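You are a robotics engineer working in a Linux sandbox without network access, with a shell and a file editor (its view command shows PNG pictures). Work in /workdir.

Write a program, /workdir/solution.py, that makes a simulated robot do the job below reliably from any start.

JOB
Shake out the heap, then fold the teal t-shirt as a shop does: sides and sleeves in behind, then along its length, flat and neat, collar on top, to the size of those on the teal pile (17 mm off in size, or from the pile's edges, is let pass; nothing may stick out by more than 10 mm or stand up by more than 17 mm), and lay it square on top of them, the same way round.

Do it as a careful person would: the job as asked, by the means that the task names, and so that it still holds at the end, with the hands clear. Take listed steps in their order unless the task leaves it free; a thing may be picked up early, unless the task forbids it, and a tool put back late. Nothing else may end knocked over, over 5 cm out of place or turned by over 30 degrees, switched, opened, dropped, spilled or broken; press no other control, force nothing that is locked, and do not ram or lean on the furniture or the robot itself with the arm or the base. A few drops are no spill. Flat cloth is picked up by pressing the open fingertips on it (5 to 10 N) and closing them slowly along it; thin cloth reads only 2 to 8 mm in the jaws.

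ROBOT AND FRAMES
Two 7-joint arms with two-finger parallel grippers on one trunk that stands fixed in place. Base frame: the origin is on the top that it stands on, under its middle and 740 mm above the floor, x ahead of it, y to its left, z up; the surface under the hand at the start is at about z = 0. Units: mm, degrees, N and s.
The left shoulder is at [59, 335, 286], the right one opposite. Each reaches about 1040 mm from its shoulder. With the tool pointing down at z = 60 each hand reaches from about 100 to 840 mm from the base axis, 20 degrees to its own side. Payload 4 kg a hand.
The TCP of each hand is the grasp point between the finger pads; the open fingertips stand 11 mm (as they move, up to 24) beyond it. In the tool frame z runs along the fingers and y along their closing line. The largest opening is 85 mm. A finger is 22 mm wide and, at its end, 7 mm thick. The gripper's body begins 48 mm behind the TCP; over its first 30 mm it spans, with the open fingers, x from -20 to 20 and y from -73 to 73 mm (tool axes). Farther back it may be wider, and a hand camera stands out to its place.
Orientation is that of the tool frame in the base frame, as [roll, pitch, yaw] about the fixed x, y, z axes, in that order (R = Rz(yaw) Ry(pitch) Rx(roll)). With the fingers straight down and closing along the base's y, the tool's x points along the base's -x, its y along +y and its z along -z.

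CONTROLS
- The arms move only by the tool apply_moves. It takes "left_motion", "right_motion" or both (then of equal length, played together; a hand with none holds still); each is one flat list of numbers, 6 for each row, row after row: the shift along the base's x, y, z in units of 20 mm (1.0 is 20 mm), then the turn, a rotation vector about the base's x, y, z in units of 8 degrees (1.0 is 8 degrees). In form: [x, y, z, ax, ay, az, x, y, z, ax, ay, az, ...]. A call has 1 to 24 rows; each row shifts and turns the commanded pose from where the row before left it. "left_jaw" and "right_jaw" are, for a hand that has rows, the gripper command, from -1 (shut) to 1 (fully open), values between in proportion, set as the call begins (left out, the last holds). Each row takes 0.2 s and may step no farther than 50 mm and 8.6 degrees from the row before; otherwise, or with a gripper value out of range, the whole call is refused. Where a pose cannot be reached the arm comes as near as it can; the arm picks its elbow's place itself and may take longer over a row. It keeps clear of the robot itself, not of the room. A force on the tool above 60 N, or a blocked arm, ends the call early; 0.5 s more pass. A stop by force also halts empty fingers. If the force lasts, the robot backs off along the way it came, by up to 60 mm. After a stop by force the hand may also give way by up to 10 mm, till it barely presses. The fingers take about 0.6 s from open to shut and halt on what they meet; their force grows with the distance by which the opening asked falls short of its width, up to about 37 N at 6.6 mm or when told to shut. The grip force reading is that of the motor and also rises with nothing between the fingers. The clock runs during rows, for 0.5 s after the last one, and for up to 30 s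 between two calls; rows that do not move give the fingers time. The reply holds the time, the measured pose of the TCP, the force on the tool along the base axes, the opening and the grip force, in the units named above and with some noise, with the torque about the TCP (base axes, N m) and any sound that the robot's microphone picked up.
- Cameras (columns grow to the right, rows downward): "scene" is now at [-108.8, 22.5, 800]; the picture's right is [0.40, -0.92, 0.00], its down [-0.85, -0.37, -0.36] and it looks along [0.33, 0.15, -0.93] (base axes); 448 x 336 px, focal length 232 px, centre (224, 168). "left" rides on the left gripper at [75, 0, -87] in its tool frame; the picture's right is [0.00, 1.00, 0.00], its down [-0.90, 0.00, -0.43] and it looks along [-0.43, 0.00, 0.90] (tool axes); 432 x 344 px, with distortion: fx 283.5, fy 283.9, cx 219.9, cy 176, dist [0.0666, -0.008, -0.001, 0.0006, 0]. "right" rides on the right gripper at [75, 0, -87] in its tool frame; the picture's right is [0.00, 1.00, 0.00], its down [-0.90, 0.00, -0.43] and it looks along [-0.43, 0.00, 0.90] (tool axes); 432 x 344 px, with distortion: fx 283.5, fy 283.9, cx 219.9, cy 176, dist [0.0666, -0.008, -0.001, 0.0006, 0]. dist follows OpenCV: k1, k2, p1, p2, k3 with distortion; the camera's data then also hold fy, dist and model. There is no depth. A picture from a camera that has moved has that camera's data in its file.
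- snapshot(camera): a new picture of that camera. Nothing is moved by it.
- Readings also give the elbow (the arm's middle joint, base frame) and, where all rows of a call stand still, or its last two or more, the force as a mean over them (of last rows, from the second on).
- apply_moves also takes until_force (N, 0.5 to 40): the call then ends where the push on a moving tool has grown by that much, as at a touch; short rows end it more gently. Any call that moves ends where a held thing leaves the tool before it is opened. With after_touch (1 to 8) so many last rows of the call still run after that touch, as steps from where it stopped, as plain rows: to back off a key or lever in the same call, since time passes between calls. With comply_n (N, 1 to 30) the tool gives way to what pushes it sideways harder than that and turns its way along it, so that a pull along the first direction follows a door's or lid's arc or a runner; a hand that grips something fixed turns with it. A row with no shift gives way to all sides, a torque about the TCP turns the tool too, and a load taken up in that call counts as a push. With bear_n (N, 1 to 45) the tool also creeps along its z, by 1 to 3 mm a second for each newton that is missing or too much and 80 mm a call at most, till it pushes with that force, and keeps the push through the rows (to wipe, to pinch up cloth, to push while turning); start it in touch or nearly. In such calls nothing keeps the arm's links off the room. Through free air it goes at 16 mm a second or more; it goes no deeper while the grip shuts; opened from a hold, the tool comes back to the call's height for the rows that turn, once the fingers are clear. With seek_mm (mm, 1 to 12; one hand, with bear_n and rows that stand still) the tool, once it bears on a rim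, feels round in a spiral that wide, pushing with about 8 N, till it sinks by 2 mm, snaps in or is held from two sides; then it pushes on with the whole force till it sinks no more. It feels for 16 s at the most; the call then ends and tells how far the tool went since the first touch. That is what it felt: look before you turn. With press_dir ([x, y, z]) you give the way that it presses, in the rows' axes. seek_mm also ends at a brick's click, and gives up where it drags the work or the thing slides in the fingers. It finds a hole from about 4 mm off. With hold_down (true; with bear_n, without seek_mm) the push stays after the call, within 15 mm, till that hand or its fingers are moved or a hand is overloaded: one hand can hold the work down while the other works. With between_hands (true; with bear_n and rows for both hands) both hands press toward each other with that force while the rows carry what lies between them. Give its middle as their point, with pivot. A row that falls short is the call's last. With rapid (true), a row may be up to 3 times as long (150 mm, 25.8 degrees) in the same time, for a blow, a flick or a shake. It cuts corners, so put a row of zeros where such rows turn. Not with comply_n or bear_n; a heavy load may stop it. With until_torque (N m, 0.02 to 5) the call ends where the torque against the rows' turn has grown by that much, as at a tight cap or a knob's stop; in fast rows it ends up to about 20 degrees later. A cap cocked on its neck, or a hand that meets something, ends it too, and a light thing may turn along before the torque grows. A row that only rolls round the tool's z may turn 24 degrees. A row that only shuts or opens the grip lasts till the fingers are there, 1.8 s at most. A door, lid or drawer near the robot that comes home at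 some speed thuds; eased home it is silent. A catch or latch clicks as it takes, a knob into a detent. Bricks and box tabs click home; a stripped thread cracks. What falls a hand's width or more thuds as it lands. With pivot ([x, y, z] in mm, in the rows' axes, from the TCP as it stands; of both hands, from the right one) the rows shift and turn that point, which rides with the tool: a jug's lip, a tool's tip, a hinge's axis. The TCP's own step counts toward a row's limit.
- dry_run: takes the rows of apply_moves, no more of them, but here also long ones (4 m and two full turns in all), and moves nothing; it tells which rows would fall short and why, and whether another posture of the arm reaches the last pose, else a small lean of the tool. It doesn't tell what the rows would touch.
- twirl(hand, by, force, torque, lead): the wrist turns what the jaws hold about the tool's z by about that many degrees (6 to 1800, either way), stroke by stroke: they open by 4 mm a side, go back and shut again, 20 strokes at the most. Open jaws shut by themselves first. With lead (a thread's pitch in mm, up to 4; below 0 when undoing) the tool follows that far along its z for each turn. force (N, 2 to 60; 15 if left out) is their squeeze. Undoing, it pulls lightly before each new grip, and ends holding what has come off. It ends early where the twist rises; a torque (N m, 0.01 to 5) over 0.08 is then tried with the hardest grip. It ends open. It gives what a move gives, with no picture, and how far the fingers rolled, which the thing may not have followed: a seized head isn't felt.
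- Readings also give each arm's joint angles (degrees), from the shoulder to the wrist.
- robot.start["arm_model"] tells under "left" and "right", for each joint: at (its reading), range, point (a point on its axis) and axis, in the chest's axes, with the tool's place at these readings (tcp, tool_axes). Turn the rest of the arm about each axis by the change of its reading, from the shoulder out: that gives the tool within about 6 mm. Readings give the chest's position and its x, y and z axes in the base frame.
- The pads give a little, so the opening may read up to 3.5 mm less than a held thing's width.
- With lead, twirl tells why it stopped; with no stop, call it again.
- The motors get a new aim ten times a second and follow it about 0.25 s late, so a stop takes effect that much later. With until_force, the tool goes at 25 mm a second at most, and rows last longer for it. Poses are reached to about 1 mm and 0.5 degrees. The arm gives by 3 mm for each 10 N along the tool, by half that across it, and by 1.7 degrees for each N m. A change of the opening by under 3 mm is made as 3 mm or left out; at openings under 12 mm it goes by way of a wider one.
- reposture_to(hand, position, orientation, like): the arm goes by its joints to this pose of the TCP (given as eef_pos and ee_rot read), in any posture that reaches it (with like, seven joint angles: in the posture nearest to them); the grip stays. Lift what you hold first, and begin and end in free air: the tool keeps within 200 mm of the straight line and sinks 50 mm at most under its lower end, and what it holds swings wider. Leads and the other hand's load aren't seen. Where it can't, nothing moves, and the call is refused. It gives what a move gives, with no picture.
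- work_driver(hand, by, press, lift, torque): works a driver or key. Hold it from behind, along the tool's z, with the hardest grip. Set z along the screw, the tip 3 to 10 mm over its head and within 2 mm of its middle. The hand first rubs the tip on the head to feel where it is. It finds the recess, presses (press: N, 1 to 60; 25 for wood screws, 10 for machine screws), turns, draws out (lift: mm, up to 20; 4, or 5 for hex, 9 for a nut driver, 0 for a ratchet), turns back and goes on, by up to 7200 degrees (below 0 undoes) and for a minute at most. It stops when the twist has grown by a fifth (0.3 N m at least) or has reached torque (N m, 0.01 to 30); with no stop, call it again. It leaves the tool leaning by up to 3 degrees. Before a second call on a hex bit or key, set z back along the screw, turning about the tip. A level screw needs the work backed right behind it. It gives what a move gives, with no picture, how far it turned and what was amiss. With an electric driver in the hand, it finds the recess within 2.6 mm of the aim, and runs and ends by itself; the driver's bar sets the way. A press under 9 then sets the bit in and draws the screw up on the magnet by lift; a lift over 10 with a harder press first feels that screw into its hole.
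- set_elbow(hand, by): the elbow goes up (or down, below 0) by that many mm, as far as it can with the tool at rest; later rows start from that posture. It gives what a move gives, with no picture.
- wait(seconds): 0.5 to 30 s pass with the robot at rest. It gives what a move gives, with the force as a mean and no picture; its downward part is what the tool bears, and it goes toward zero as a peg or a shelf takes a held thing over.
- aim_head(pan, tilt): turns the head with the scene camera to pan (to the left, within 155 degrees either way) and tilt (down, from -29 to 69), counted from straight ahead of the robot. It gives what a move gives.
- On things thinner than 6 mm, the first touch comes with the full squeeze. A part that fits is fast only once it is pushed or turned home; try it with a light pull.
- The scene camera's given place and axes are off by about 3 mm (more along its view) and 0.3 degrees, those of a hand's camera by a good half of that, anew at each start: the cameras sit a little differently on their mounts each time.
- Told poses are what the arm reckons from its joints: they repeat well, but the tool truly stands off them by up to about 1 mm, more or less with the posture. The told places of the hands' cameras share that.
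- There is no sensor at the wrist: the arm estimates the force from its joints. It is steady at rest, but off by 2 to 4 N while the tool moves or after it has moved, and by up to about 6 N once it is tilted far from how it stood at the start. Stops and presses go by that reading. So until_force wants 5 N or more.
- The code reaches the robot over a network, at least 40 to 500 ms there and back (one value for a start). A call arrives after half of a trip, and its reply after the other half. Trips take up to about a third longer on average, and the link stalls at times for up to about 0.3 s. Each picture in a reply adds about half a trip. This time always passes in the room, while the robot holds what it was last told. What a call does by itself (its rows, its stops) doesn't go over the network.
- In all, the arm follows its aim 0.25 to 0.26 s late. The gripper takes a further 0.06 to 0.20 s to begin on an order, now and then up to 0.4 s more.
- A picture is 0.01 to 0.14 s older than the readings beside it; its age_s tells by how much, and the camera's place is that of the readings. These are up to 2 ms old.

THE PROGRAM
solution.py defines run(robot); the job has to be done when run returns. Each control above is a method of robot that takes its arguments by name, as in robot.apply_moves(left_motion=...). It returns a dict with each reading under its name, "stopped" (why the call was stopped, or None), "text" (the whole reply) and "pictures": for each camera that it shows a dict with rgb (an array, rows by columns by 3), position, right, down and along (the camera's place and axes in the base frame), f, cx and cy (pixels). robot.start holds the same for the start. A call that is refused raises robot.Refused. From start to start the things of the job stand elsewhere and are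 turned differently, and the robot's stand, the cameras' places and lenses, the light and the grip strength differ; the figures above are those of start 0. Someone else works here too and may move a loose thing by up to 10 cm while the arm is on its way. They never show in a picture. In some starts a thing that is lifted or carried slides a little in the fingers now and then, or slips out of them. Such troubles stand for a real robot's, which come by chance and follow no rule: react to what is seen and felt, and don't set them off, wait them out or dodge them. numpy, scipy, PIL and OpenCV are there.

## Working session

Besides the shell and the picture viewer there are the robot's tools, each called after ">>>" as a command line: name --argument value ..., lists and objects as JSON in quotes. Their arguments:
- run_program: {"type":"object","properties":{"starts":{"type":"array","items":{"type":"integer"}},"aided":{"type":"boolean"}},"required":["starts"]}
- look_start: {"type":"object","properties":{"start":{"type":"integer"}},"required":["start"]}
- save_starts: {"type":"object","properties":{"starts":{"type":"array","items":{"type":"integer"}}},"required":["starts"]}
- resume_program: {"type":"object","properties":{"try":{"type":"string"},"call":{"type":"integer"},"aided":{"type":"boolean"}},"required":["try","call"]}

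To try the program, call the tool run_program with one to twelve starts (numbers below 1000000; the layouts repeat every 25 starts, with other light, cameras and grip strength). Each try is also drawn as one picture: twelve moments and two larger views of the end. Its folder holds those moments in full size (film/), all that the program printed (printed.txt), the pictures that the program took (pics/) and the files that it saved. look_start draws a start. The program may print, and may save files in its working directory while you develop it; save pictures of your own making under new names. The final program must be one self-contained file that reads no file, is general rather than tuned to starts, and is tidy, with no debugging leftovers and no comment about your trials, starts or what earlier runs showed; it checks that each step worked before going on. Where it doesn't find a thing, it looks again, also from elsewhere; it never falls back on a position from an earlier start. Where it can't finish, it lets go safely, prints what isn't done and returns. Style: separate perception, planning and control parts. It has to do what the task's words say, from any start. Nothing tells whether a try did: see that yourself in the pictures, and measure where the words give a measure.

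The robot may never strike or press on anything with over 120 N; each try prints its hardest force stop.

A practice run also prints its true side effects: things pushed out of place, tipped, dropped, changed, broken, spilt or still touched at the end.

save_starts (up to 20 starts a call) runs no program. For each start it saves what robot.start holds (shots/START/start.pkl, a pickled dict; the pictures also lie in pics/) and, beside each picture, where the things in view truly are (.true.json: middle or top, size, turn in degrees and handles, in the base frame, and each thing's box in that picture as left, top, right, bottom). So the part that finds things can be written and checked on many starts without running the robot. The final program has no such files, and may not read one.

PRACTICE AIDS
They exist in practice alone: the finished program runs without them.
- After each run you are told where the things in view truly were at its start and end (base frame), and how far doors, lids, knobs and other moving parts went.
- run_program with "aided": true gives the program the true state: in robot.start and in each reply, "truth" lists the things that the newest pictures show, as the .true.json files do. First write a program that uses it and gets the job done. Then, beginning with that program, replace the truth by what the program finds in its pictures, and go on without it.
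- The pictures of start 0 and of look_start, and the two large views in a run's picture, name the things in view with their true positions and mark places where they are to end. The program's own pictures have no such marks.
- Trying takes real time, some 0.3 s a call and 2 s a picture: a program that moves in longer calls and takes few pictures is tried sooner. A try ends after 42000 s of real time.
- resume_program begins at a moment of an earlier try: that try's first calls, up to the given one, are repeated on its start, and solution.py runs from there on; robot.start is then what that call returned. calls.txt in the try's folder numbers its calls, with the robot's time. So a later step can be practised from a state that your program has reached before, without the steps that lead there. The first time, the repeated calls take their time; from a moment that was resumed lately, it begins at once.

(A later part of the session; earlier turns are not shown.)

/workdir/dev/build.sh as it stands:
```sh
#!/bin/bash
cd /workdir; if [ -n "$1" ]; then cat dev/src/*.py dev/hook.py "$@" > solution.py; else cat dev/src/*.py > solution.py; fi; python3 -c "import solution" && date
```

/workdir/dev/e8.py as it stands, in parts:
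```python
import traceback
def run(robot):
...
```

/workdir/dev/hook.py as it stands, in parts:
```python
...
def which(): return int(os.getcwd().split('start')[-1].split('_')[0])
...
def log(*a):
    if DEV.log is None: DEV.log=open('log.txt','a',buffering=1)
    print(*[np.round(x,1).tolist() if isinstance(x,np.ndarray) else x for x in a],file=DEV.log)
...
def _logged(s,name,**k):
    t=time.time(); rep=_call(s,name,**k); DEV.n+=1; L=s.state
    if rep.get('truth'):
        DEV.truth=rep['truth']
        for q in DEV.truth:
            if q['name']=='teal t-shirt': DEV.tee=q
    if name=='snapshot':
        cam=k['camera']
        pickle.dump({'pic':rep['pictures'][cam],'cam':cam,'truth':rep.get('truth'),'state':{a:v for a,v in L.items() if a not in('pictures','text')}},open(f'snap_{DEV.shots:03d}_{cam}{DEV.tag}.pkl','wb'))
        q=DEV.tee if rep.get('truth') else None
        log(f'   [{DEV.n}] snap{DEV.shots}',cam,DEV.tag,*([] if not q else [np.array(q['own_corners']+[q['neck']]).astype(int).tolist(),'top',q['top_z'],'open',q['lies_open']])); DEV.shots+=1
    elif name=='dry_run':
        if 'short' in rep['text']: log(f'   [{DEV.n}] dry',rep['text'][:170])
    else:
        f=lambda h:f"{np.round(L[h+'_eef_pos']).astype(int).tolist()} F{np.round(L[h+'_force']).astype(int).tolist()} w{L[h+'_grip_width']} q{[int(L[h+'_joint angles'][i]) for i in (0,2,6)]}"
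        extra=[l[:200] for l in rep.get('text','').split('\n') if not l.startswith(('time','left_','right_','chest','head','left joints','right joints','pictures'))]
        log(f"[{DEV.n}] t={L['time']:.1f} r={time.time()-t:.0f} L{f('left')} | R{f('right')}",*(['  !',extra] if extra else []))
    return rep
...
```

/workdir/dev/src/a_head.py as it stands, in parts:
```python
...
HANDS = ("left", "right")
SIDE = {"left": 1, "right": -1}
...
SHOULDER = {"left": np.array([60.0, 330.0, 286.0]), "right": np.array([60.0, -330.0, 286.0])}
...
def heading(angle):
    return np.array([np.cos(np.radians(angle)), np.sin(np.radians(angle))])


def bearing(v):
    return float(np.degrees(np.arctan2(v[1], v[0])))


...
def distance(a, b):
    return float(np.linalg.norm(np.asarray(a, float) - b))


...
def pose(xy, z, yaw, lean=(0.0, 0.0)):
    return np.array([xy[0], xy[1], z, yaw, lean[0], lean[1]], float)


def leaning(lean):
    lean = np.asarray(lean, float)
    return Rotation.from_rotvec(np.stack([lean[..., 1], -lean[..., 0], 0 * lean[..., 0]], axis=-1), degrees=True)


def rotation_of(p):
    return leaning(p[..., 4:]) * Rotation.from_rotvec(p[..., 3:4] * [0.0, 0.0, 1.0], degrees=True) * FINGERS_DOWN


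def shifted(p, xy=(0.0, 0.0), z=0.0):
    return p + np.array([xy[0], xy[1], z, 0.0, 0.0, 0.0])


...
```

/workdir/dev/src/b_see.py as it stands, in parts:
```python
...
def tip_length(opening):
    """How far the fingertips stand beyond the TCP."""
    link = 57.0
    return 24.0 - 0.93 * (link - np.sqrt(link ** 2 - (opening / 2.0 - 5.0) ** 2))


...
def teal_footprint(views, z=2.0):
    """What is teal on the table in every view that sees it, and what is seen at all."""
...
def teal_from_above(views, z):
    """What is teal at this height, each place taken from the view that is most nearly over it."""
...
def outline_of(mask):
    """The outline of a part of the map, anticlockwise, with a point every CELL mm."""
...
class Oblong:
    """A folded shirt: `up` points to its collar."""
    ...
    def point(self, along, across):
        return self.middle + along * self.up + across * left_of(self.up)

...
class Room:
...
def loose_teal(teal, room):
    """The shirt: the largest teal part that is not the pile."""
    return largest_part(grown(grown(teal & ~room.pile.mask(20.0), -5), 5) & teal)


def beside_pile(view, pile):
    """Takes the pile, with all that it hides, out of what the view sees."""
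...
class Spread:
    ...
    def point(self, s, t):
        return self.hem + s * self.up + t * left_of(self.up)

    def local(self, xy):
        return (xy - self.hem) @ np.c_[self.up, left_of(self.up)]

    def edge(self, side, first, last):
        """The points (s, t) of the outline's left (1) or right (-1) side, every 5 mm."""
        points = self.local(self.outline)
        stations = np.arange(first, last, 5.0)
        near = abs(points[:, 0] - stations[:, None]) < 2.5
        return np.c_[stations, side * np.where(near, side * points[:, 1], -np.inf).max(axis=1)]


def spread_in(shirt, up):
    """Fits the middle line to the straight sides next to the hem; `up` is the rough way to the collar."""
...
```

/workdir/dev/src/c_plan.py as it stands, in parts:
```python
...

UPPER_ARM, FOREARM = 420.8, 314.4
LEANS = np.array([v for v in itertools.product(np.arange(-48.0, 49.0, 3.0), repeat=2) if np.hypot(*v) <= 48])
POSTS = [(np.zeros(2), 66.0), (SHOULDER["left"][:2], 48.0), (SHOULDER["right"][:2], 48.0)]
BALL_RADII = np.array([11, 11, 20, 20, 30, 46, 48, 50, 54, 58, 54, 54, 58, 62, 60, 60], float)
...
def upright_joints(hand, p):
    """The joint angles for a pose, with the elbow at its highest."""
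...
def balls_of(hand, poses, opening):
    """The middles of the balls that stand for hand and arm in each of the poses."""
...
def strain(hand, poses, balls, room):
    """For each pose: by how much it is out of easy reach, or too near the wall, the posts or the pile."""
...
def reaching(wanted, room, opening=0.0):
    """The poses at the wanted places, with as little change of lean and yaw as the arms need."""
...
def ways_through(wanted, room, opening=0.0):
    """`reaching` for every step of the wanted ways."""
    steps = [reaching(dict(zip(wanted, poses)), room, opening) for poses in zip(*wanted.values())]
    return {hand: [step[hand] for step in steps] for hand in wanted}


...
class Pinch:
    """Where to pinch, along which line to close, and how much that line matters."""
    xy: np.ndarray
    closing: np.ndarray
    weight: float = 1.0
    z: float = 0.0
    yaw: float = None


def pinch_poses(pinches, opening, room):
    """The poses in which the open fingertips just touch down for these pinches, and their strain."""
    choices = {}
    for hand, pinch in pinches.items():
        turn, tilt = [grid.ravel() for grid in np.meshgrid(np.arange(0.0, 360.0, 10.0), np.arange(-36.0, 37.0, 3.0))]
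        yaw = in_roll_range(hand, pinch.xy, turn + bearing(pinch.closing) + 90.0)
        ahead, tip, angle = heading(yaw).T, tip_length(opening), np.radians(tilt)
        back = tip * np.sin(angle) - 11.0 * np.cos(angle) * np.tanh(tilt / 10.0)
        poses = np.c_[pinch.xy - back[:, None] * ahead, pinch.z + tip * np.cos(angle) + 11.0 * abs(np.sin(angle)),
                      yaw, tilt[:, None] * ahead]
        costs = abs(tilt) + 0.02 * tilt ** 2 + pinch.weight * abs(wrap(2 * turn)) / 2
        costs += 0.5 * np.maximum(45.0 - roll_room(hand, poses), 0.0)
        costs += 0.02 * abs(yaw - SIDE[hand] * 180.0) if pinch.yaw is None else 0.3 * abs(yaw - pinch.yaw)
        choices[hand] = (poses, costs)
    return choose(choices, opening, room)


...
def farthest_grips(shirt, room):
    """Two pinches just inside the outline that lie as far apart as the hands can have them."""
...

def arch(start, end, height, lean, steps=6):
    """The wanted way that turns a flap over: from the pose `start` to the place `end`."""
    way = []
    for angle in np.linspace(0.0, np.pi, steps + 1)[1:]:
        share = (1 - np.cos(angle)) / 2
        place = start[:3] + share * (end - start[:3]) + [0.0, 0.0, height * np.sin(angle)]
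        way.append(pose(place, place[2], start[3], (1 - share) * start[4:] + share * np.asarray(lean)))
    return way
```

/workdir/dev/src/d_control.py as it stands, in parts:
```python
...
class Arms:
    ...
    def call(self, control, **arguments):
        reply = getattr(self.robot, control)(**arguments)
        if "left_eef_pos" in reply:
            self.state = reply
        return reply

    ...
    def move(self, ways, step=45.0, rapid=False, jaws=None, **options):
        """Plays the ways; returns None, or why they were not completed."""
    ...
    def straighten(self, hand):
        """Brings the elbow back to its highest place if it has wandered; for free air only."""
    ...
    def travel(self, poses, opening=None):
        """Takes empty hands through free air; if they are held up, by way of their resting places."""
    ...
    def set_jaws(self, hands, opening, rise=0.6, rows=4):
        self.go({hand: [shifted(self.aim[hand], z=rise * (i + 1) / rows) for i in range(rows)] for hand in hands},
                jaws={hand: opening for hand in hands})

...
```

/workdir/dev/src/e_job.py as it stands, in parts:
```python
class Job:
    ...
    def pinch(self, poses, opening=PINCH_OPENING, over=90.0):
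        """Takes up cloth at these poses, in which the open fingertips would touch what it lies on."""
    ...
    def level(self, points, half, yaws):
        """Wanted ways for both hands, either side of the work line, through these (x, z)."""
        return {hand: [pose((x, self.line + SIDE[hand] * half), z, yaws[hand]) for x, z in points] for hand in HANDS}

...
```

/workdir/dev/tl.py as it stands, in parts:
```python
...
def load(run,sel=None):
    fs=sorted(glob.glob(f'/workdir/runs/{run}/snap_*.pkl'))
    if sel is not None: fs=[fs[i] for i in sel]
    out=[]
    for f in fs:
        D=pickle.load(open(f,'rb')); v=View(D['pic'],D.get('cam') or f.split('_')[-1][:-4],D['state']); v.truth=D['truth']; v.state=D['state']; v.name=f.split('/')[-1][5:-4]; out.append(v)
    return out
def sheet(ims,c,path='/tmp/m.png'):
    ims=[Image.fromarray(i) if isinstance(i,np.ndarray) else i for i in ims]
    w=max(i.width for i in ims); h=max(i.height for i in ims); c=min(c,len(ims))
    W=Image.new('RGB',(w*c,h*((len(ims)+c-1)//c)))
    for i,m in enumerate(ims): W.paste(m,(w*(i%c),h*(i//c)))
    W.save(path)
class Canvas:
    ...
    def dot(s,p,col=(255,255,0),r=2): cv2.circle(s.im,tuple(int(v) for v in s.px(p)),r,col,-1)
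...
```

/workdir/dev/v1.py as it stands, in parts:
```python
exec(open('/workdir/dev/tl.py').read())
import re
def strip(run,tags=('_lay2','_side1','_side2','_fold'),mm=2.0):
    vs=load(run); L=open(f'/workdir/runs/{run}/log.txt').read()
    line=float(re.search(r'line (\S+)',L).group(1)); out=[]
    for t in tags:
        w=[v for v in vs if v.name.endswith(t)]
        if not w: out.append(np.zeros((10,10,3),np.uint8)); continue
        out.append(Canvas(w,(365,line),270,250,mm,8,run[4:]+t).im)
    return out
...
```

View /tmp/m.png

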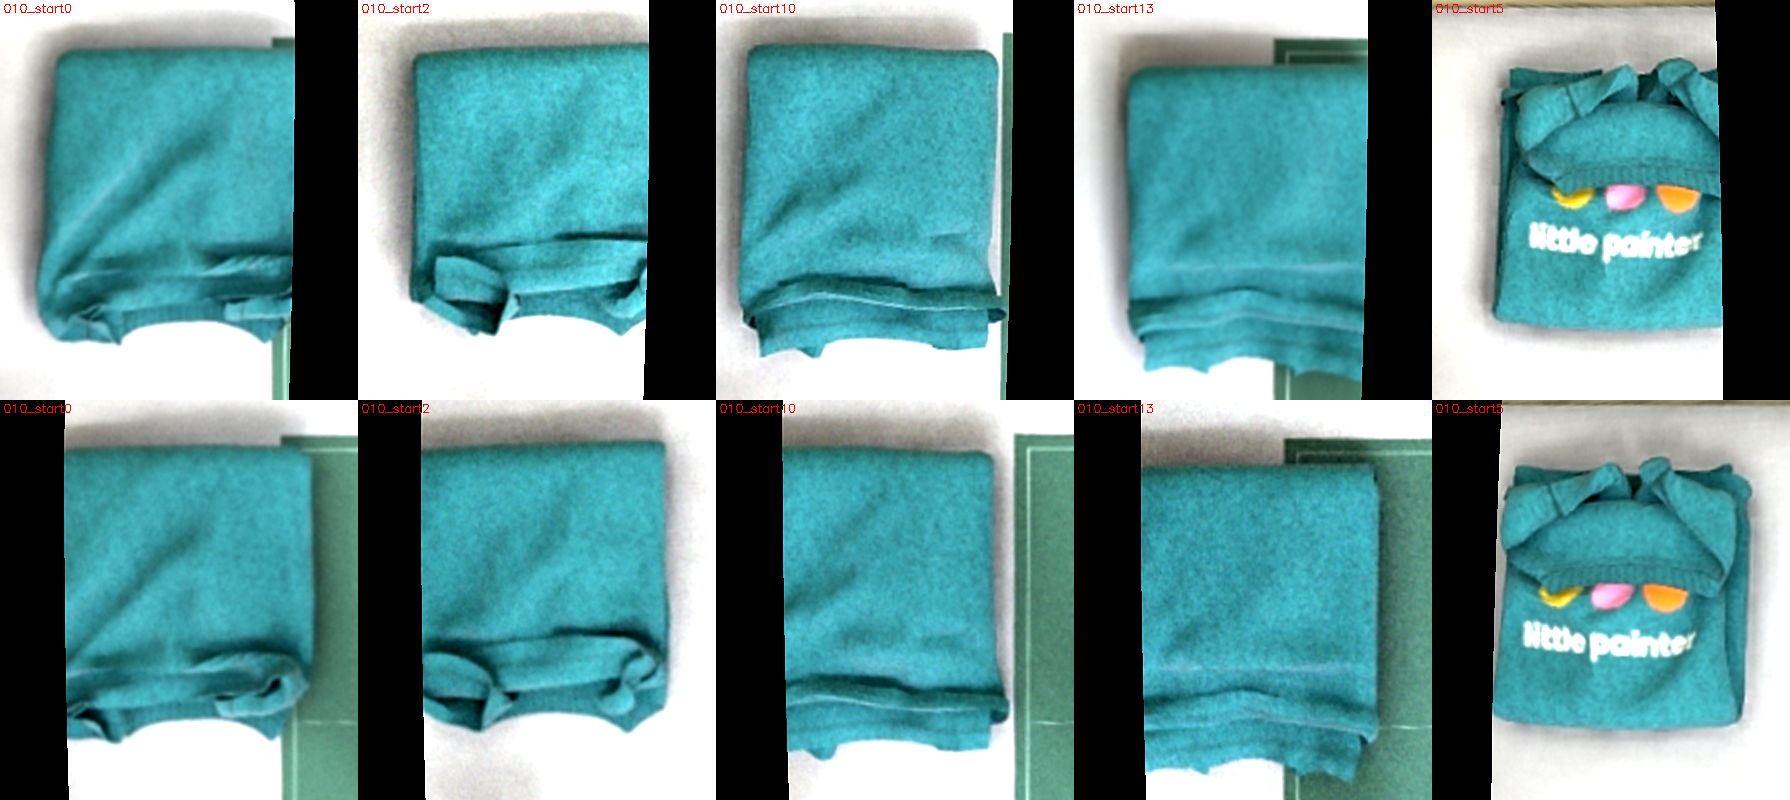

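```bash
cd /workdir; python3 - <<'E'
exec(open('/workdir/dev/tl.py').read())
import re
for s in (0,2,5,10,13):
    run=f'010_start{s}'; L=open(f'/workdir/runs/{run}/log.txt').read(); line=float(re.search(r'line (\S+)',L).group(1))
    m=re.search(r'pile \[(.*), (.*)\] (\S+) (\S+) (\S+) (\S+)',L); g=[float(x) for x in m.groups()]
    pile=Oblong(np.array(g[:2]),heading(g[2]),g[3],g[4],g[5]); room=Room(648,None,pile)
    vs=load(run); S={}
    for tag,z in (('_lay2',3),('_side1',8),('_side2',8)):
        w=[beside_pile(v,pile) for v in vs if v.name.endswith(tag)]
        S[tag]=loose_teal(teal_from_above(w,z)[0],room)
    f=spread_in(S['_lay2'],(-1,0)); print(s,'plan half',pile.width/2+1,'len',f.length,'half',f.half, re.search('tune.*',L).group(0))
    for tag in S:
        f.outline=outline_of(S[tag]); loc=f.local(f.outline)
        print('  ',tag,'s range',loc[:,0].min().round(),loc[:,0].max().round(),'L',f.edge(-1,10,410)[::8,1].round().astype(int),'R',f.edge(1,10,410)[::8,1].round().astype(int))
    T=[v.truth for v in vs if v.name.endswith('_lay2')][0]; t=[q for q in T if q['name']=='teal t-shirt'][0]
    print('   truth',f.local(np.array(t['own_corners']+[t['neck']])[:,:2]).round().tolist())
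    print('   ',[f.local(np.array([float(x) for x in re.findall(r'-?[\d.]+',p)[:2]])).round().tolist() for ln in re.findall(r'turn.*',L)[:2] for p in re.findall(r'\[.*?\]',ln)])
E
```

```text
0 plan half 92.0 len 427.7392526232083 half 157.15386255566585 tune False 0 28 44
   _lay2 s range -2.0 428.0 L [-157 -159 -157 -157 -158 -157 -160 -202 -183 -163] R [160 158 157 157 158 159 176 180 193 171]
   _side1 s range -7.0 423.0 L [-100 -101 -101 -100  -94  -89  -86  -86  -85  -83] R [146 146 147 148 148 151 173 177 188 158]
   _side2 s range -13.0 423.0 L [-84 -86 -89 -86 -82 -79 -74 -74 -73 -71] R [ 95 102 100  98  96  93  89  88  85  85]
   truth [[8.0, -161.0], [-2.0, 162.0], [306.0, 161.0], [304.0, -148.0], [415.0, 8.0]]
    [[290.0, -180.0], [35.0, -139.0], [31.0, 139.0], [339.0, 171.0]]
2 plan half 92.5 len 425.46036325561823 half 157.9696123616209 tune False 30 28 44
   _lay2 s range -2.0 425.0 L [-159 -157 -156 -158 -158 -158 -194 -205 -190 -161] R [129 156 156 158 158 158 166 187 188 164]
   _side1 s range -10.0 419.0 L [-92 -94 -96 -98 -96 -92 -90 -90 -90 -91] R [141 144 144 148 150 150 187 180 186 152]
   _side2 s range -16.0 417.0 L [-80 -82 -84 -84 -84 -82 -80 -80 -81 -81] R [91 94 94 94 94 94 90 90 92 91]
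   truth [[9.0, -161.0], [25.0, 148.0], [300.0, 156.0], [306.0, -167.0], [409.0, 11.0]]
    [[290.0, -183.0], [35.0, -140.0], [35.0, 140.0], [316.0, 168.0]]
5 plan half 90.0 len 424.295648917467 half 160.04058418086214 tune True 0 18 60
   _lay2 s range -14.0 424.0 L [-159 -160 -159 -161 -160 -159 -199 -197 -188 -166] R [159 160 160 159 160 161 181 184 190 165]
   _side1 s range -20.0 416.0 L [-94 -92 -91 -89 -87 -87 -85 -84 -86 -85] R [143 145 147 149 150 151 179 179 183 145]
   _side2 s range -25.0 411.0 L [-80 -80 -79 -79 -78 -77 -77 -76 -78 -79] R [89 92 93 91 88 83 79 80 81 77]
   truth [[4.0, -156.0], [-8.0, 162.0], [299.0, 163.0], [305.0, -159.0], [414.0, 6.0]]
    [[282.0, -180.0], [35.0, -142.0], [35.0, 142.0], [316.0, 167.0]]
10 plan half 90.0 len 427.600049515218 half 158.0585614932941 tune False 0 35 60
   _lay2 s range -2.0 428.0 L [-154 -155 -154 -158 -159 -160 -199 -207 -201 -160] R [142 153 156 159 159 158 158 183 188 174]
   _side1 s range -13.0 423.0 L [-93 -95 -96 -92 -89 -88 -86 -85 -85 -83] R [138 148 150 153 153 154 158 179 184 165]
   _side2 s range -20.0 423.0 L [ -81  -87  -90  -90  -89  -92  -96  -95  -99 -100] R [100  99  94  92  87  80  68  61  58  52]
   truth [[13.0, -142.0], [6.0, 135.0], [310.0, 150.0], [319.0, -204.0], [416.0, -4.0]]
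    [[313.0, -197.0], [35.0, -140.0], [33.0, 140.0], [326.0, 165.0]]
13 plan half 91.0 len 421.39691613642304 half 159.97033027425306 tune False 30 35 60
   _lay2 s range -0.0 421.0 L [-152 -158 -160 -160 -160 -160 -184 -187 -187 -154] R [155 160 158 160 160 162 202 202 193 159]
   _side1 s range -10.0 417.0 L [ -95  -98 -100 -100  -96  -92  -90  -90  -89  -83] R [146 148 148 148 150 154 198 200 187 143]
   _side2 s range -18.0 414.0 L [-84 -86 -86 -88 -86 -84 -84 -84 -84 -81] R [90 90 92 92 90 89 86 86 85 85]
   truth [[10.0, -157.0], [14.0, 148.0], [292.0, 172.0], [291.0, -176.0], [406.0, 12.0]]
    [[308.0, -168.0], [31.0, -142.0], [35.0, 142.0], [294.0, 180.0]]
```

```bash
cd /workdir; python3 - <<'E'
exec(open('/workdir/dev/tl.py').read())
import os
S=pickle.load(open('shots/0/start.pkl','rb'))
for j in S['arm_model']['left']['joints'] if isinstance(S['arm_model']['left'],dict) else S['arm_model']['left']: print(j)
P={}
for s in range(15):
    for f in glob.glob(f'shots/{s}/**/*.true.json',recursive=True):
        J=json.load(open(f)); J=J if isinstance(J,list) else J.get('things',J)
        for t in J:
            if t['name']=='folded teal t-shirt' and t['centre'][2]>45: P[s]=(t['centre'][0],t['centre'][1],t['yaw']+90)
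print(P); pickle.dump(P,open('dev/piles.pkl','wb'))
for line,half,s in ((-175,146,7),(125,144,14),(-75,150,0)):
    p=P[s]; room=Room(648,None,Oblong(np.array(p[:2]),heading(p[2]),180,220,54))
    w={h:[pose((x,line+SIDE[h]*half),z,SIDE[h]*270) for x,z in [(330,530),(200,520),(135,480),(140,430),(250,330)]] for h in HANDS}
    W=ways_through(w,room)
    for h in HANDS:
        for q in W[h]: print(s,h,q,upright_joints(h,q),strain(h,q[None],balls_of(h,q[None],0),room))
E
```

```text
Traceback (most recent call last):
  File "<stdin>", line 4, in <module>
KeyError: 'joints'
```

```bash
cd /workdir; python3 - <<'E'
exec(open('/workdir/dev/tl.py').read())
import os
S=pickle.load(open('shots/0/start.pkl','rb'))
print(S['arm_model']['left'])
P={}
for s in range(15):
    for f in glob.glob(f'shots/{s}/**/*.true.json',recursive=True):
        J=json.load(open(f)); J=J if isinstance(J,list) else J.get('things',J)
        for t in J:
            if t['name']=='folded teal t-shirt' and t['centre'][2]>45: P[s]=(t['centre'][0],t['centre'][1],t['yaw']+90)
print(P); pickle.dump(P,open('dev/piles.pkl','wb'))
for line,half,s in ((-175,146,7),(125,144,14)):
    p=P[s]; room=Room(648,None,Oblong(np.array(p[:2]),heading(p[2]),180,220,54))
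    w={h:[pose((x,line+SIDE[h]*half),z,SIDE[h]*270) for x,z in [(330,530),(200,520),(135,480),(140,430),(250,330)]] for h in HANDS}
    W=ways_through(w,room)
    for h in HANDS:
        for q in W[h]: print(s,h,q,upright_joints(h,q),strain(h,q[None],balls_of(h,q[None],0),room))
E
```

```text
{'at': [-14.37, 11.88, -39.8, 96.53, 8.03, 74.24, 152.95], 'range': [[-175.0, 175.0], [-126.0, 126.0], [-175.0, 175.0], [2.0, 145.0], [-175.0, 175.0], [-117.0, 117.0], [-175.0, 175.0]], 'point': [[60.0, 330.0, -128.3], [58.7, 335.2, 0.0], [99.0, 352.1, 205.9], [138.3, 357.1, 412.6], [314.7, 260.4, 357.5], [405.5, 214.0, 329.1], [406.2, 214.1, 161.6]], 'axis': [[0.0, 0.0, -1.0], [-0.2482, 0.9687, 0.0], [0.1994, 0.0511, 0.9786], [0.4161, 0.8997, -0.1317], [0.8588, -0.4364, -0.2684], [0.4538, 0.8911, 0.0029], [0.0043, 0.0011, -1.0]], 'slides': [False, False, False, False, False, False, False], 'tcp': [406.8, 214.2, 19.6], 'tool_axes': [[-1.0, -0.001, -0.0043], [-0.001, 1.0, 0.0011], [0.0043, 0.0011, -1.0]]}
{0: (261.0, 286.0, 17.0), 1: (231.0, 576.0, -7.0), 2: (278.0, 344.0, -5.0), 3: (267.0, 587.0, 4.0), 4: (293.0, 353.0, -9.0), 5: (255.0, 320.0, 5.0), 6: (135.0, 564.0, 15.0), 7: (237.0, 169.0, -11.0), 8: (249.0, 518.0, -13.0), 9: (241.0, 493.0, -12.0), 10: (294.0, 278.0, -24.0), 11: (286.0, 342.0, -22.0), 12: (291.0, 313.0, -13.0), 13: (125.0, 548.0, 19.0), 14: (229.0, 592.0, 31.0)}
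7 left [330. -29. 530. 270.   6.  -9.] [  52.6   15.3    0.    47.8   -0.7  106.2 -142.8] [0.]
7 left [200.  -29.  520.  266.8   3.   -6. ] [  69.2    8.3    0.    58.1    0.7  106.9 -155.8] [0.]
7 left [135.  -29.  480.  257.8   0.    0. ] [  78.2    8.9    0.    64.8   -0.   106.3 -156. ] [0.]
7 left [140.  -29.  430.  258.6   0.    0. ] [  77.4    7.6    0.    75.7    0.    96.7 -156. ] [0.]
7 left [250. -29. 330. 270.   0.   0.] [  62.1   13.3    0.    86.9    0.    79.8 -152.1] [0.]
7 right [ 330. -321.  530. -270.    9.    0.] [  2.3  -8.6   0.   73.3   0.4 106.3 -92.2] [0.]
7 right [ 200. -321.  520. -270.    0.   -9.] [  22.3  -18.     0.    81.6    9.6  119.5 -107.8] [11.5]
7 right [ 135. -321.  480. -270.  -21.    0.] [  2.8 -16.3   0.   91.6  -1.2 125.6 -93.3] [17.6]
7 right [ 140. -321.  430. -270.  -15.    0.] [  3.2 -20.9   0.  101.7  -0.9 114.2 -93.5] [6.2]
7 right [ 250. -321.  330. -270.    0.    0.] [  2.7 -16.6   0.  115.6   0.   81.  -92.7] [0.]
14 left [330. 269. 530. 270.   9.   0.] [  15.4   -7.5    0.    72.5    2.5  106.3 -104.5] [0.]
14 left [200. 269. 520. 270.   0.   0.] [  23.5  -17.6    0.    80.6    0.   117.  -113.5] [9.]
14 left [135. 269. 480. 270.  -6.   9.] [  45.6  -20.     0.    90.9    2.3  119.7 -134.6] [11.7]
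14 left [140. 269. 430. 270.  -9.   3.] [  31.   -22.2    0.   101.2   -2.2  110.3 -121.6] [2.4]
14 left [250. 269. 330. 270.   0.   0.] [  17.8  -15.2    0.   114.8    0.    80.5 -107.8] [0.]
14 right [ 330.  -19.  530. -270.    6.    6.] [  49.5   11.5    0.    52.4    0.7  107.6 -139.3] [0.]
14 right [ 200.  -19.  520. -270.    0.    6.] [  63.3    3.     0.    64.1   -2.8  107.5 -154.3] [0.]
14 right [ 135.   -19.   480.  -259.6    0.     0. ] [  76.4    2.3    0.    72.3   -0.   105.4 -156. ] [0.]
14 right [ 140.   -19.   430.  -260.4    0.     0. ] [  75.6    1.2    0.    82.8    0.    96.1 -156. ] [0.]
14 right [ 250.  -19.  330. -270.    0.    0.] [  58.6    7.7    0.    93.9    0.    78.4 -148.6] [0.]
```

```bash
cd /workdir; cat > dev/v2.py <<'E'
exec(open('/workdir/dev/tl.py').read())
import re
def room_of(run):
    L=open(f'/workdir/runs/{run}/log.txt').read(); line=float(re.search(r'line (\S+)',L).group(1))
    m=re.search(r'pile \[(.*?), (.*?)\] (\S+) (\S+) (\S+) (\S+)',L); g=[float(x) for x in m.groups()]
    return Room(648,None,Oblong(np.array(g[:2]),heading(g[2]),g[3],g[4],g[5])),line,L
E
python3 - <<'E'
exec(open('/workdir/dev/v2.py').read())
ims=[]
for s in (0,1,2,3,4,5,6,7,10,12,13,14):
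    run=f'010_start{s}'; room,line,L=room_of(run)
    w=[v for v in load(run) if v.name.endswith('_heap')]
    t=[q for q in w[0].truth if q['name']=='teal t-shirt'][0]
    C=Canvas(w,t['centre'],150,150,0.95,12,run); C.im=np.clip((C.im.astype(float)-20)*1.5,0,255).astype(np.uint8)
    shirt=loose_teal(teal_footprint([beside_pile(v,room.pile) for v in w])[0],room); C.line(outline_of(shirt),(255,255,0),True)
    G=farthest_grips(shirt,room)
    for h,p in G.items():
        R=rotation_of(p); tip=p[:3]+R.apply([0,0,23]); a=R.apply([0,16,0]); C.line([tip-a,tip+a],(255,0,0)); C.dot(tip,(255,0,0))
    print(s,G['left'],G['right']); ims.append(C.im)
sheet(ims,6)
E
```

```text
0 [ 72.3 127.7  25.1 128.3  -9.3  11.8] [ 242.9   13.5   23.5 -134.2   -2.1   -2.1]
1 [171.6 265.4  25.5 168.6 -26.5   5.4] [ 261.3   81.7   23.  -156.2   -0.    -0. ]
2 [165.5 106.4  24.  233.    3.6   4.8] [ 294.4  -51.5   23.  -142.7   -0.    -0. ]
3 [179.4 394.3  25.5 214.8 -22.2 -15.4] [ 292.8  224.8   23.  -146.9   -0.    -0. ]
4 [ 72.1 204.5  25.4 110.  -10.2  28.2] [ 217.4   87.8   24.8 -185.9  -11.9    1.2]
5 [170.9 151.2  24.8 155.7 -10.9   4.9] [ 253.4  -37.5   23.  -160.1   -0.    -0. ]
6 [177.8 282.6  25.4 195.3 -28.9  -7.9] [ 314.7  146.8   23.  -133.8   -0.    -0. ]
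7 [133.8  34.2  23.  237.   -0.   -0. ] [ 304.5  -76.    23.  -122.7   -0.    -0. ]
10 [150.3 112.7  24.4 237.1   4.9   7.6] [ 291.4  -34.4   23.  -137.3   -0.    -0. ]
12 [ 98.9 166.3  25.3 101.3  -3.5  17.7] [ 192.9  -14.7   24.  -184.3   -6.     0.4]
13 [212.8 373.6  25.4 195.6 -20.2  -5.7] [ 260.7  176.3   23.  -169.3   -0.    -0. ]
14 [228.5 338.8  25.4 191.8 -20.6  -4.3] [ 262.1  138.3   23.  -173.8   -0.    -0. ]
```

View /tmp/m.png

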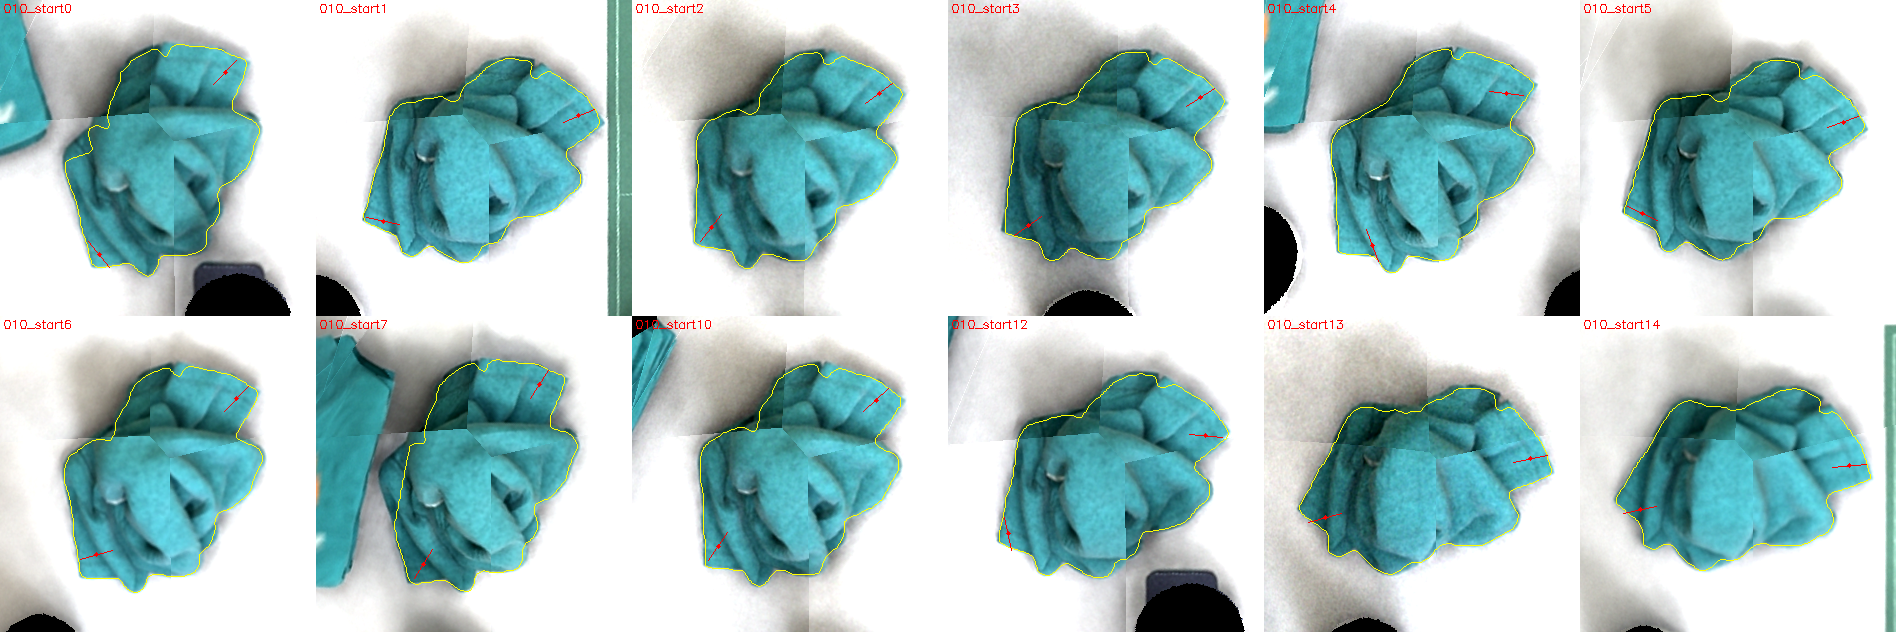

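```bash
cd /workdir; python3 - <<'E'
import re
p='dev/src/c_plan.py'; s=open(p).read()
s=s.replace("np.arange(-48.0, 49.0, 3.0), repeat=2) if np.hypot(*v) <= 48])","np.arange(-63.0, 64.0, 3.0), repeat=2) if np.hypot(*v) <= 63])")
s=s.replace("""    z: float = 0.0
    yaw: float = None
""","""    z: float = 0.0
    yaw: float = None
    lean: tuple = (0.0, 0.0)
""")
s=s.replace("""        costs = abs(tilt) + 0.02 * tilt ** 2 + pinch.weight""","""        off = np.linalg.norm(poses[:, 4:] - pinch.lean, axis=1)
        costs = off + 0.02 * off ** 2 + pinch.weight""")
s+='''

def laying_way(pile, length, bite, spacing, dip):
    """The wanted ways that draw a folded shirt, hanging by its fold, over the pile's collar edge and lay it down.

    `bite` is the length of shirt in the jaws, and its lower end starts `dip` below the pile's top.
    """
    hang = length - bite
    steps = [(hang + 40.0, hang + 30.0), (hang + 40.0, hang - dip), (hang - dip, hang - dip)]
    steps += [(share * (hang - dip), 20.0 + share * (hang - dip - 20.0)) for share in (0.66, 0.33, 0.0)]
    yaws = {"left": bearing(pile.up) + 270.0, "right": bearing(pile.up) - 90.0}
    return {hand: [pose(pile.point(bite - length / 2 + ahead, SIDE[hand] * spacing / 2), pile.top + tip_length(0.0) + above, yaws[hand])
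                   for ahead, above in steps] for hand in HANDS}
'''
open(p,'w').write(s)
E
python3 - <<'E'
exec(open('/workdir/dev/tl.py').read())
P=pickle.load(open('/workdir/dev/piles.pkl','rb'))
for s,p in P.items():
    room=Room(648,None,Oblong(np.array(p[:2]),heading(p[2]),180,220,56)); t=time.time()
    W=ways_through(laying_way(room.pile,228,48,136,30),room,20)
    print(s,p,round(time.time()-t,1))
    for h in HANDS: print('   ',h[0],' '.join(f"({q[4]:.0f},{q[5]:.0f}|{q[3]-W[h][2][3]:.0f}|{strain(h,q[None],balls_of(h,q[None],20),room)[0]:.0f})" for q in W[h]),W[h][-1][:3].round())
E
```

```text
0 (261.0, 286.0, 17.0) 0.8
    l (3,-6|0|0) (3,-9|0|0) (3,-9|0|0) (3,-9|0|0) (-6,-15|0|0) (-24,-15|0|0) [178. 332. 100.]
    r (-3,15|0|0) (-3,12|0|0) (-3,12|0|0) (-3,12|0|0) (0,9|0|0) (6,6|0|0) [218. 202. 100.]
1 (231.0, 576.0, -7.0) 0.9
    l (0,0|0|0) (0,0|0|0) (0,0|0|0) (0,0|0|0) (0,0|0|0) (0,0|0|0) [174. 652. 100.]
    r (15,39|0|0) (12,36|-0|0) (12,33|0|0) (0,33|0|0) (0,30|0|0) (-3,30|0|0) [157. 517. 100.]
2 (278.0, 344.0, -5.0) 0.9
    l (0,-6|0|0) (0,-6|0|0) (0,-6|0|0) (0,-6|0|0) (0,-6|0|0) (-6,-12|0|0) [218. 417. 100.]
    r (3,15|0|0) (3,15|0|0) (3,15|0|0) (3,15|0|0) (3,15|0|0) (6,9|-0|0) [206. 282. 100.]
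3 (267.0, 587.0, 4.0) 1.5
    l (0,0|0|0) (0,0|0|0) (0,0|0|0) (0,0|0|0) (0,0|0|0) (0,0|0|0) [196. 650. 100.]
    r (24,48|0|0) (21,45|0|0) (12,42|0|0) (12,36|0|0) (3,33|0|0) (0,30|-0|0) [206. 515. 100.]
4 (293.0, 353.0, -9.0) 0.9
    l (0,-6|0|0) (0,-6|0|0) (0,-6|0|0) (0,-6|0|0) (0,-6|0|0) (-3,-9|0|0) [238. 430. 100.]
    r (3,15|-0|0) (3,15|-0|0) (3,15|0|0) (3,15|0|0) (3,15|0|0) (3,12|0|0) [217. 296. 100.]
5 (255.0, 320.0, 5.0) 0.8
    l (0,-6|0|0) (0,-6|0|0) (0,-6|0|0) (0,-6|0|0) (-6,-6|0|0) (-18,-15|0|0) [183. 382. 100.]
    r (-3,15|0|0) (-3,15|0|0) (-3,15|0|0) (-3,15|0|0) (3,15|0|0) (0,6|0|0) [195. 247. 100.]
6 (135.0, 564.0, 15.0) 1.4
    l (0,0|0|0) (0,0|0|0) (0,0|0|0) (0,0|0|0) (0,0|0|0) (0,0|0|0) [ 54. 613. 100.]
    r (9,45|-0|0) (9,42|0|0) (3,36|0|0) (-3,33|-0|0) (-9,27|0|0) (-18,24|-0|0) [ 89. 481. 100.]
7 (237.0, 169.0, -11.0) 1.1
    l (0,-6|0|0) (0,-6|0|0) (0,-6|0|0) (0,-6|0|0) (-6,-6|0|0) (-24,-9|0|0) [185. 248. 100.]
    r (3,15|0|0) (3,15|0|0) (3,15|0|0) (3,15|0|0) (0,15|0|0) (0,6|0|0) [159. 115. 100.]
8 (249.0, 518.0, -13.0) 0.2
    l (0,0|0|0) (0,0|0|0) (0,0|0|0) (0,0|0|0) (0,0|0|0) (3,0|0|0) [200. 599. 100.]
    r (15,27|0|0) (12,24|0|0) (6,24|0|0) (6,21|0|0) (-3,21|0|0) (-3,21|0|0) [169. 467. 100.]
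9 (241.0, 493.0, -12.0) 0.2
    l (0,0|0|0) (0,0|0|0) (0,0|0|0) (0,-3|0|0) (0,0|0|0) (0,0|0|0) [191. 573. 100.]
    r (12,24|0|0) (9,21|0|0) (3,21|0|0) (0,18|0|0) (0,21|0|0) (-3,21|0|0) [162. 440. 100.]
10 (294.0, 278.0, -24.0) 1.2
    l (-3,-6|0|0) (-3,-6|0|0) (-3,-6|0|0) (-3,-6|0|0) (-3,-6|0|0) (-6,-12|0|0) [261. 367. 100.]
    r (9,12|0|0) (9,12|0|0) (9,12|0|0) (9,12|0|0) (9,12|0|0) (3,9|0|0) [206. 243. 100.]
11 (286.0, 342.0, -22.0) 1.2
    l (-3,-9|0|0) (-3,-9|0|0) (-3,-9|0|0) (-3,-9|0|0) (-3,-9|0|0) (-3,-9|0|0) [250. 430. 100.]
    r (3,12|0|0) (3,12|0|0) (3,12|0|0) (3,12|0|0) (3,12|-0|0) (3,12|-0|0) [199. 304. 100.]
12 (291.0, 313.0, -13.0) 1.1
    l (0,-6|0|0) (0,-6|0|0) (0,-6|0|0) (0,-6|0|0) (0,-6|0|0) (-6,-12|0|0) [242. 394. 100.]
    r (3,15|0|0) (3,15|0|0) (3,15|0|0) (3,15|-0|0) (3,15|-0|0) (3,9|0|0) [211. 262. 100.]
13 (125.0, 548.0, 19.0) 1.3
    l (0,0|0|0) (0,0|0|0) (0,0|0|0) (0,0|0|0) (0,0|0|0) (0,0|0|0) [ 40. 591. 100.]
    r (6,45|-0|0) (3,42|0|0) (0,36|0|0) (-6,30|0|0) (-12,24|-0|0) (-18,21|-0|0) [ 85. 462. 100.]
14 (229.0, 592.0, 31.0) 1.7
    l (0,0|0|0) (0,0|0|0) (0,0|0|0) (0,0|0|0) (0,0|0|0) (0,0|0|0) [137. 616. 100.]
    r (18,60|0|27) (18,60|0|17) (15,51|0|0) (9,42|-0|0) (9,33|0|0) (0,27|0|0) [207. 500. 100.]
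```

```bash
cd /workdir; python3 - <<'E'
p='dev/src/c_plan.py'; s=open(p).read()
i=s.index("def laying_way")
s=s[:i]+'''def laying_way(pile, length, bite, spacing, dip):
    """The wanted ways that draw a folded shirt, hanging by its fold, over the pile's collar edge and lay it down.

    `bite` is the length of shirt in the jaws, and its lower end starts `dip` below the pile's top.
    """
    hang = length - bite
    steps = [(hang + 40.0, hang + 30.0), (hang + 40.0, hang - dip), (hang - dip, hang - dip)]
    steps += [(share * (hang - dip), 20.0 + share * (hang - dip - 20.0)) for share in (0.66, 0.33, 0.0)]
    yaws = {"left": bearing(pile.up) + 270.0, "right": bearing(pile.up) - 90.0}
    ways = {hand: [] for hand in HANDS}
    for ahead, above in steps:
        along, aside = bite - length / 2 + ahead, 0.0
        while distance(pile.point(along, aside - spacing / 2), SHOULDER["right"][:2]) > LONGEST_REACH and aside > -120.0:
            aside -= 5.0
        for hand in HANDS:
            ways[hand].append(pose(pile.point(along, aside + SIDE[hand] * spacing / 2),
                                   pile.top + tip_length(0.0) + above, yaws[hand]))
    return ways
'''
s=s.replace("UPPER_ARM, FOREARM = 420.8, 314.4\n","UPPER_ARM, FOREARM = 420.8, 314.4\nLONGEST_REACH = 945.0\n")
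s=s.replace('''def arch(start, end, height, lean, steps=6):
    """The wanted way that turns a flap over: from the pose `start` to the place `end`."""
    way = []
''','''def arch(start, tips, height, lean, steps=6):
    """The wanted way that turns a flap over: from the pose `start` till the fingertips are at `tips`."""
    end = tips - leaning(lean).apply([0.0, 0.0, -tip_length(0.0)])
    way = []
''')
open(p,'w').write(s)
E
cat > dev/e9.py <<'E'
def main(robot):
    st=which(); job=Job(robot); arms=job.arms
    P={0: (261.0, 286.0, 17.0), 1: (231.0, 576.0, -7.0), 2: (278.0, 344.0, -5.0), 3: (267.0, 587.0, 4.0), 4: (293.0, 353.0, -9.0), 5: (255.0, 320.0, 5.0), 6: (135.0, 564.0, 15.0), 7: (237.0, 169.0, -11.0), 8: (249.0, 518.0, -13.0), 9: (241.0, 493.0, -12.0), 10: (294.0, 278.0, -24.0), 11: (286.0, 342.0, -22.0), 12: (291.0, 313.0, -13.0), 13: (125.0, 548.0, 19.0), 14: (229.0, 592.0, 31.0)}
    line={0:-75,1:75,3:100,5:-15,6:80,7:-175,13:75,14:125}[st]
    p=P[st]; job.room=room=Room(648,None,Oblong(np.array(p[:2]),heading(p[2]),180,220,56)); job.line=line
    def via(w,op=0):
        for i in range(len(w['left'])):
            r=arms.move({h:w[h][i] for h in HANDS},step=40)
            if r: log('TROUBLE',i,w['left'][i],w['right'][i])
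    yaws={h:SIDE[h]*270. for h in HANDS}
    arms.travel(reaching({h:v[0] for h,v in job.level([(480,250)],140,yaws).items()},room),0)
    for h in HANDS: arms.straighten(h)
    log('hem'); via(ways_through(job.level([(330,530),(250,495),(175,462),(160,425),(250,335),(400,180)],142,yaws),room))
    for tilt in (15,):
        pin={h:Pinch(np.array([365.,line+SIDE[h]*68]),np.array([1.,0]),3.0,z=130.,yaw={'left':270.,'right':-90.}[h],lean=(0,tilt*(h=='right'))) for h in HANDS}
        G,sn=pinch_poses(pin,56,room); log('grip',sn,*G.values())
        arms.travel(reaching({h:shifted(G[h],z=150) for h in HANDS},room,56),56)
        for h in HANDS: arms.straighten(h)
        arms.travel(G); arms.set_jaws(HANDS,0)
        lay=laying_way(room.pile,228,48,136,40)
        w={h:[shifted(G[h],(-54,0),40),shifted(G[h],(-144,0),90),shifted(G[h],(-144,0),170)] for h in HANDS}
        for h in HANDS: w[h]+=[(w[h][-1]+lay[h][0])/2+[0,0,20,0,0,0]]+lay[h]
        log('lay'); via(ways_through(w,room,20))
        log('release'); r=arms.move({h:shifted(arms.aim[h],z=0.5) for h in HANDS},jaws={h:36 for h in HANDS}); arms.call('wait',seconds=0.5)
        via(ways_through({h:[shifted(arms.aim[h],(12,0),50),shifted(arms.aim[h],(60,0),170)] for h in HANDS},room,36))
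    print('done')
import traceback
def run(robot):
    try: main(robot)
    except Exception: log(traceback.format_exc()); print('failed',traceback.format_exc()[-100:])
E
python3 - <<'E'
s=open('/workdir/dev/e9.py').read(); i=s.index('import traceback')
open('/workdir/dev/e9.py','w').write(s[:i])
print(open('/workdir/dev/hook.py').read()[-300:])
E
head -5 dev/e8.py
```

```text
 in T if t['name']==name]
class TUNE:
    hem_yaw=270.; side_slack=8.; side_lean=0.; collar_over=False; length_slack=14.; inset=25.; grip_opening=40.; flip_shift=0.
def true_pile():
    T=[t for t in DEV.truth if t['name']=='folded teal t-shirt' and t['centre'][2]>45]
    return T[0] if T else None

import traceback
def run(robot):
    try: main(robot)
    except Exception: log(traceback.format_exc()); print('failed',traceback.format_exc()[-100:])
def main(robot):
```

```bash
cd /workdir; head -4 dev/e8.py >> dev/hook.py; sed -i '$d' dev/hook.py; tail -4 dev/hook.py; dev/build.sh dev/e9.py
```

```text
    return T[0] if T else None
import traceback
def run(robot):
    try: main(robot)Traceback (most recent call last):
  File "<string>", line 1, in <module>
    import solution
  File "/workdir/solution.py", line 1084
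    def main(robot):
SyntaxError: expected 'except' or 'finally' block
```

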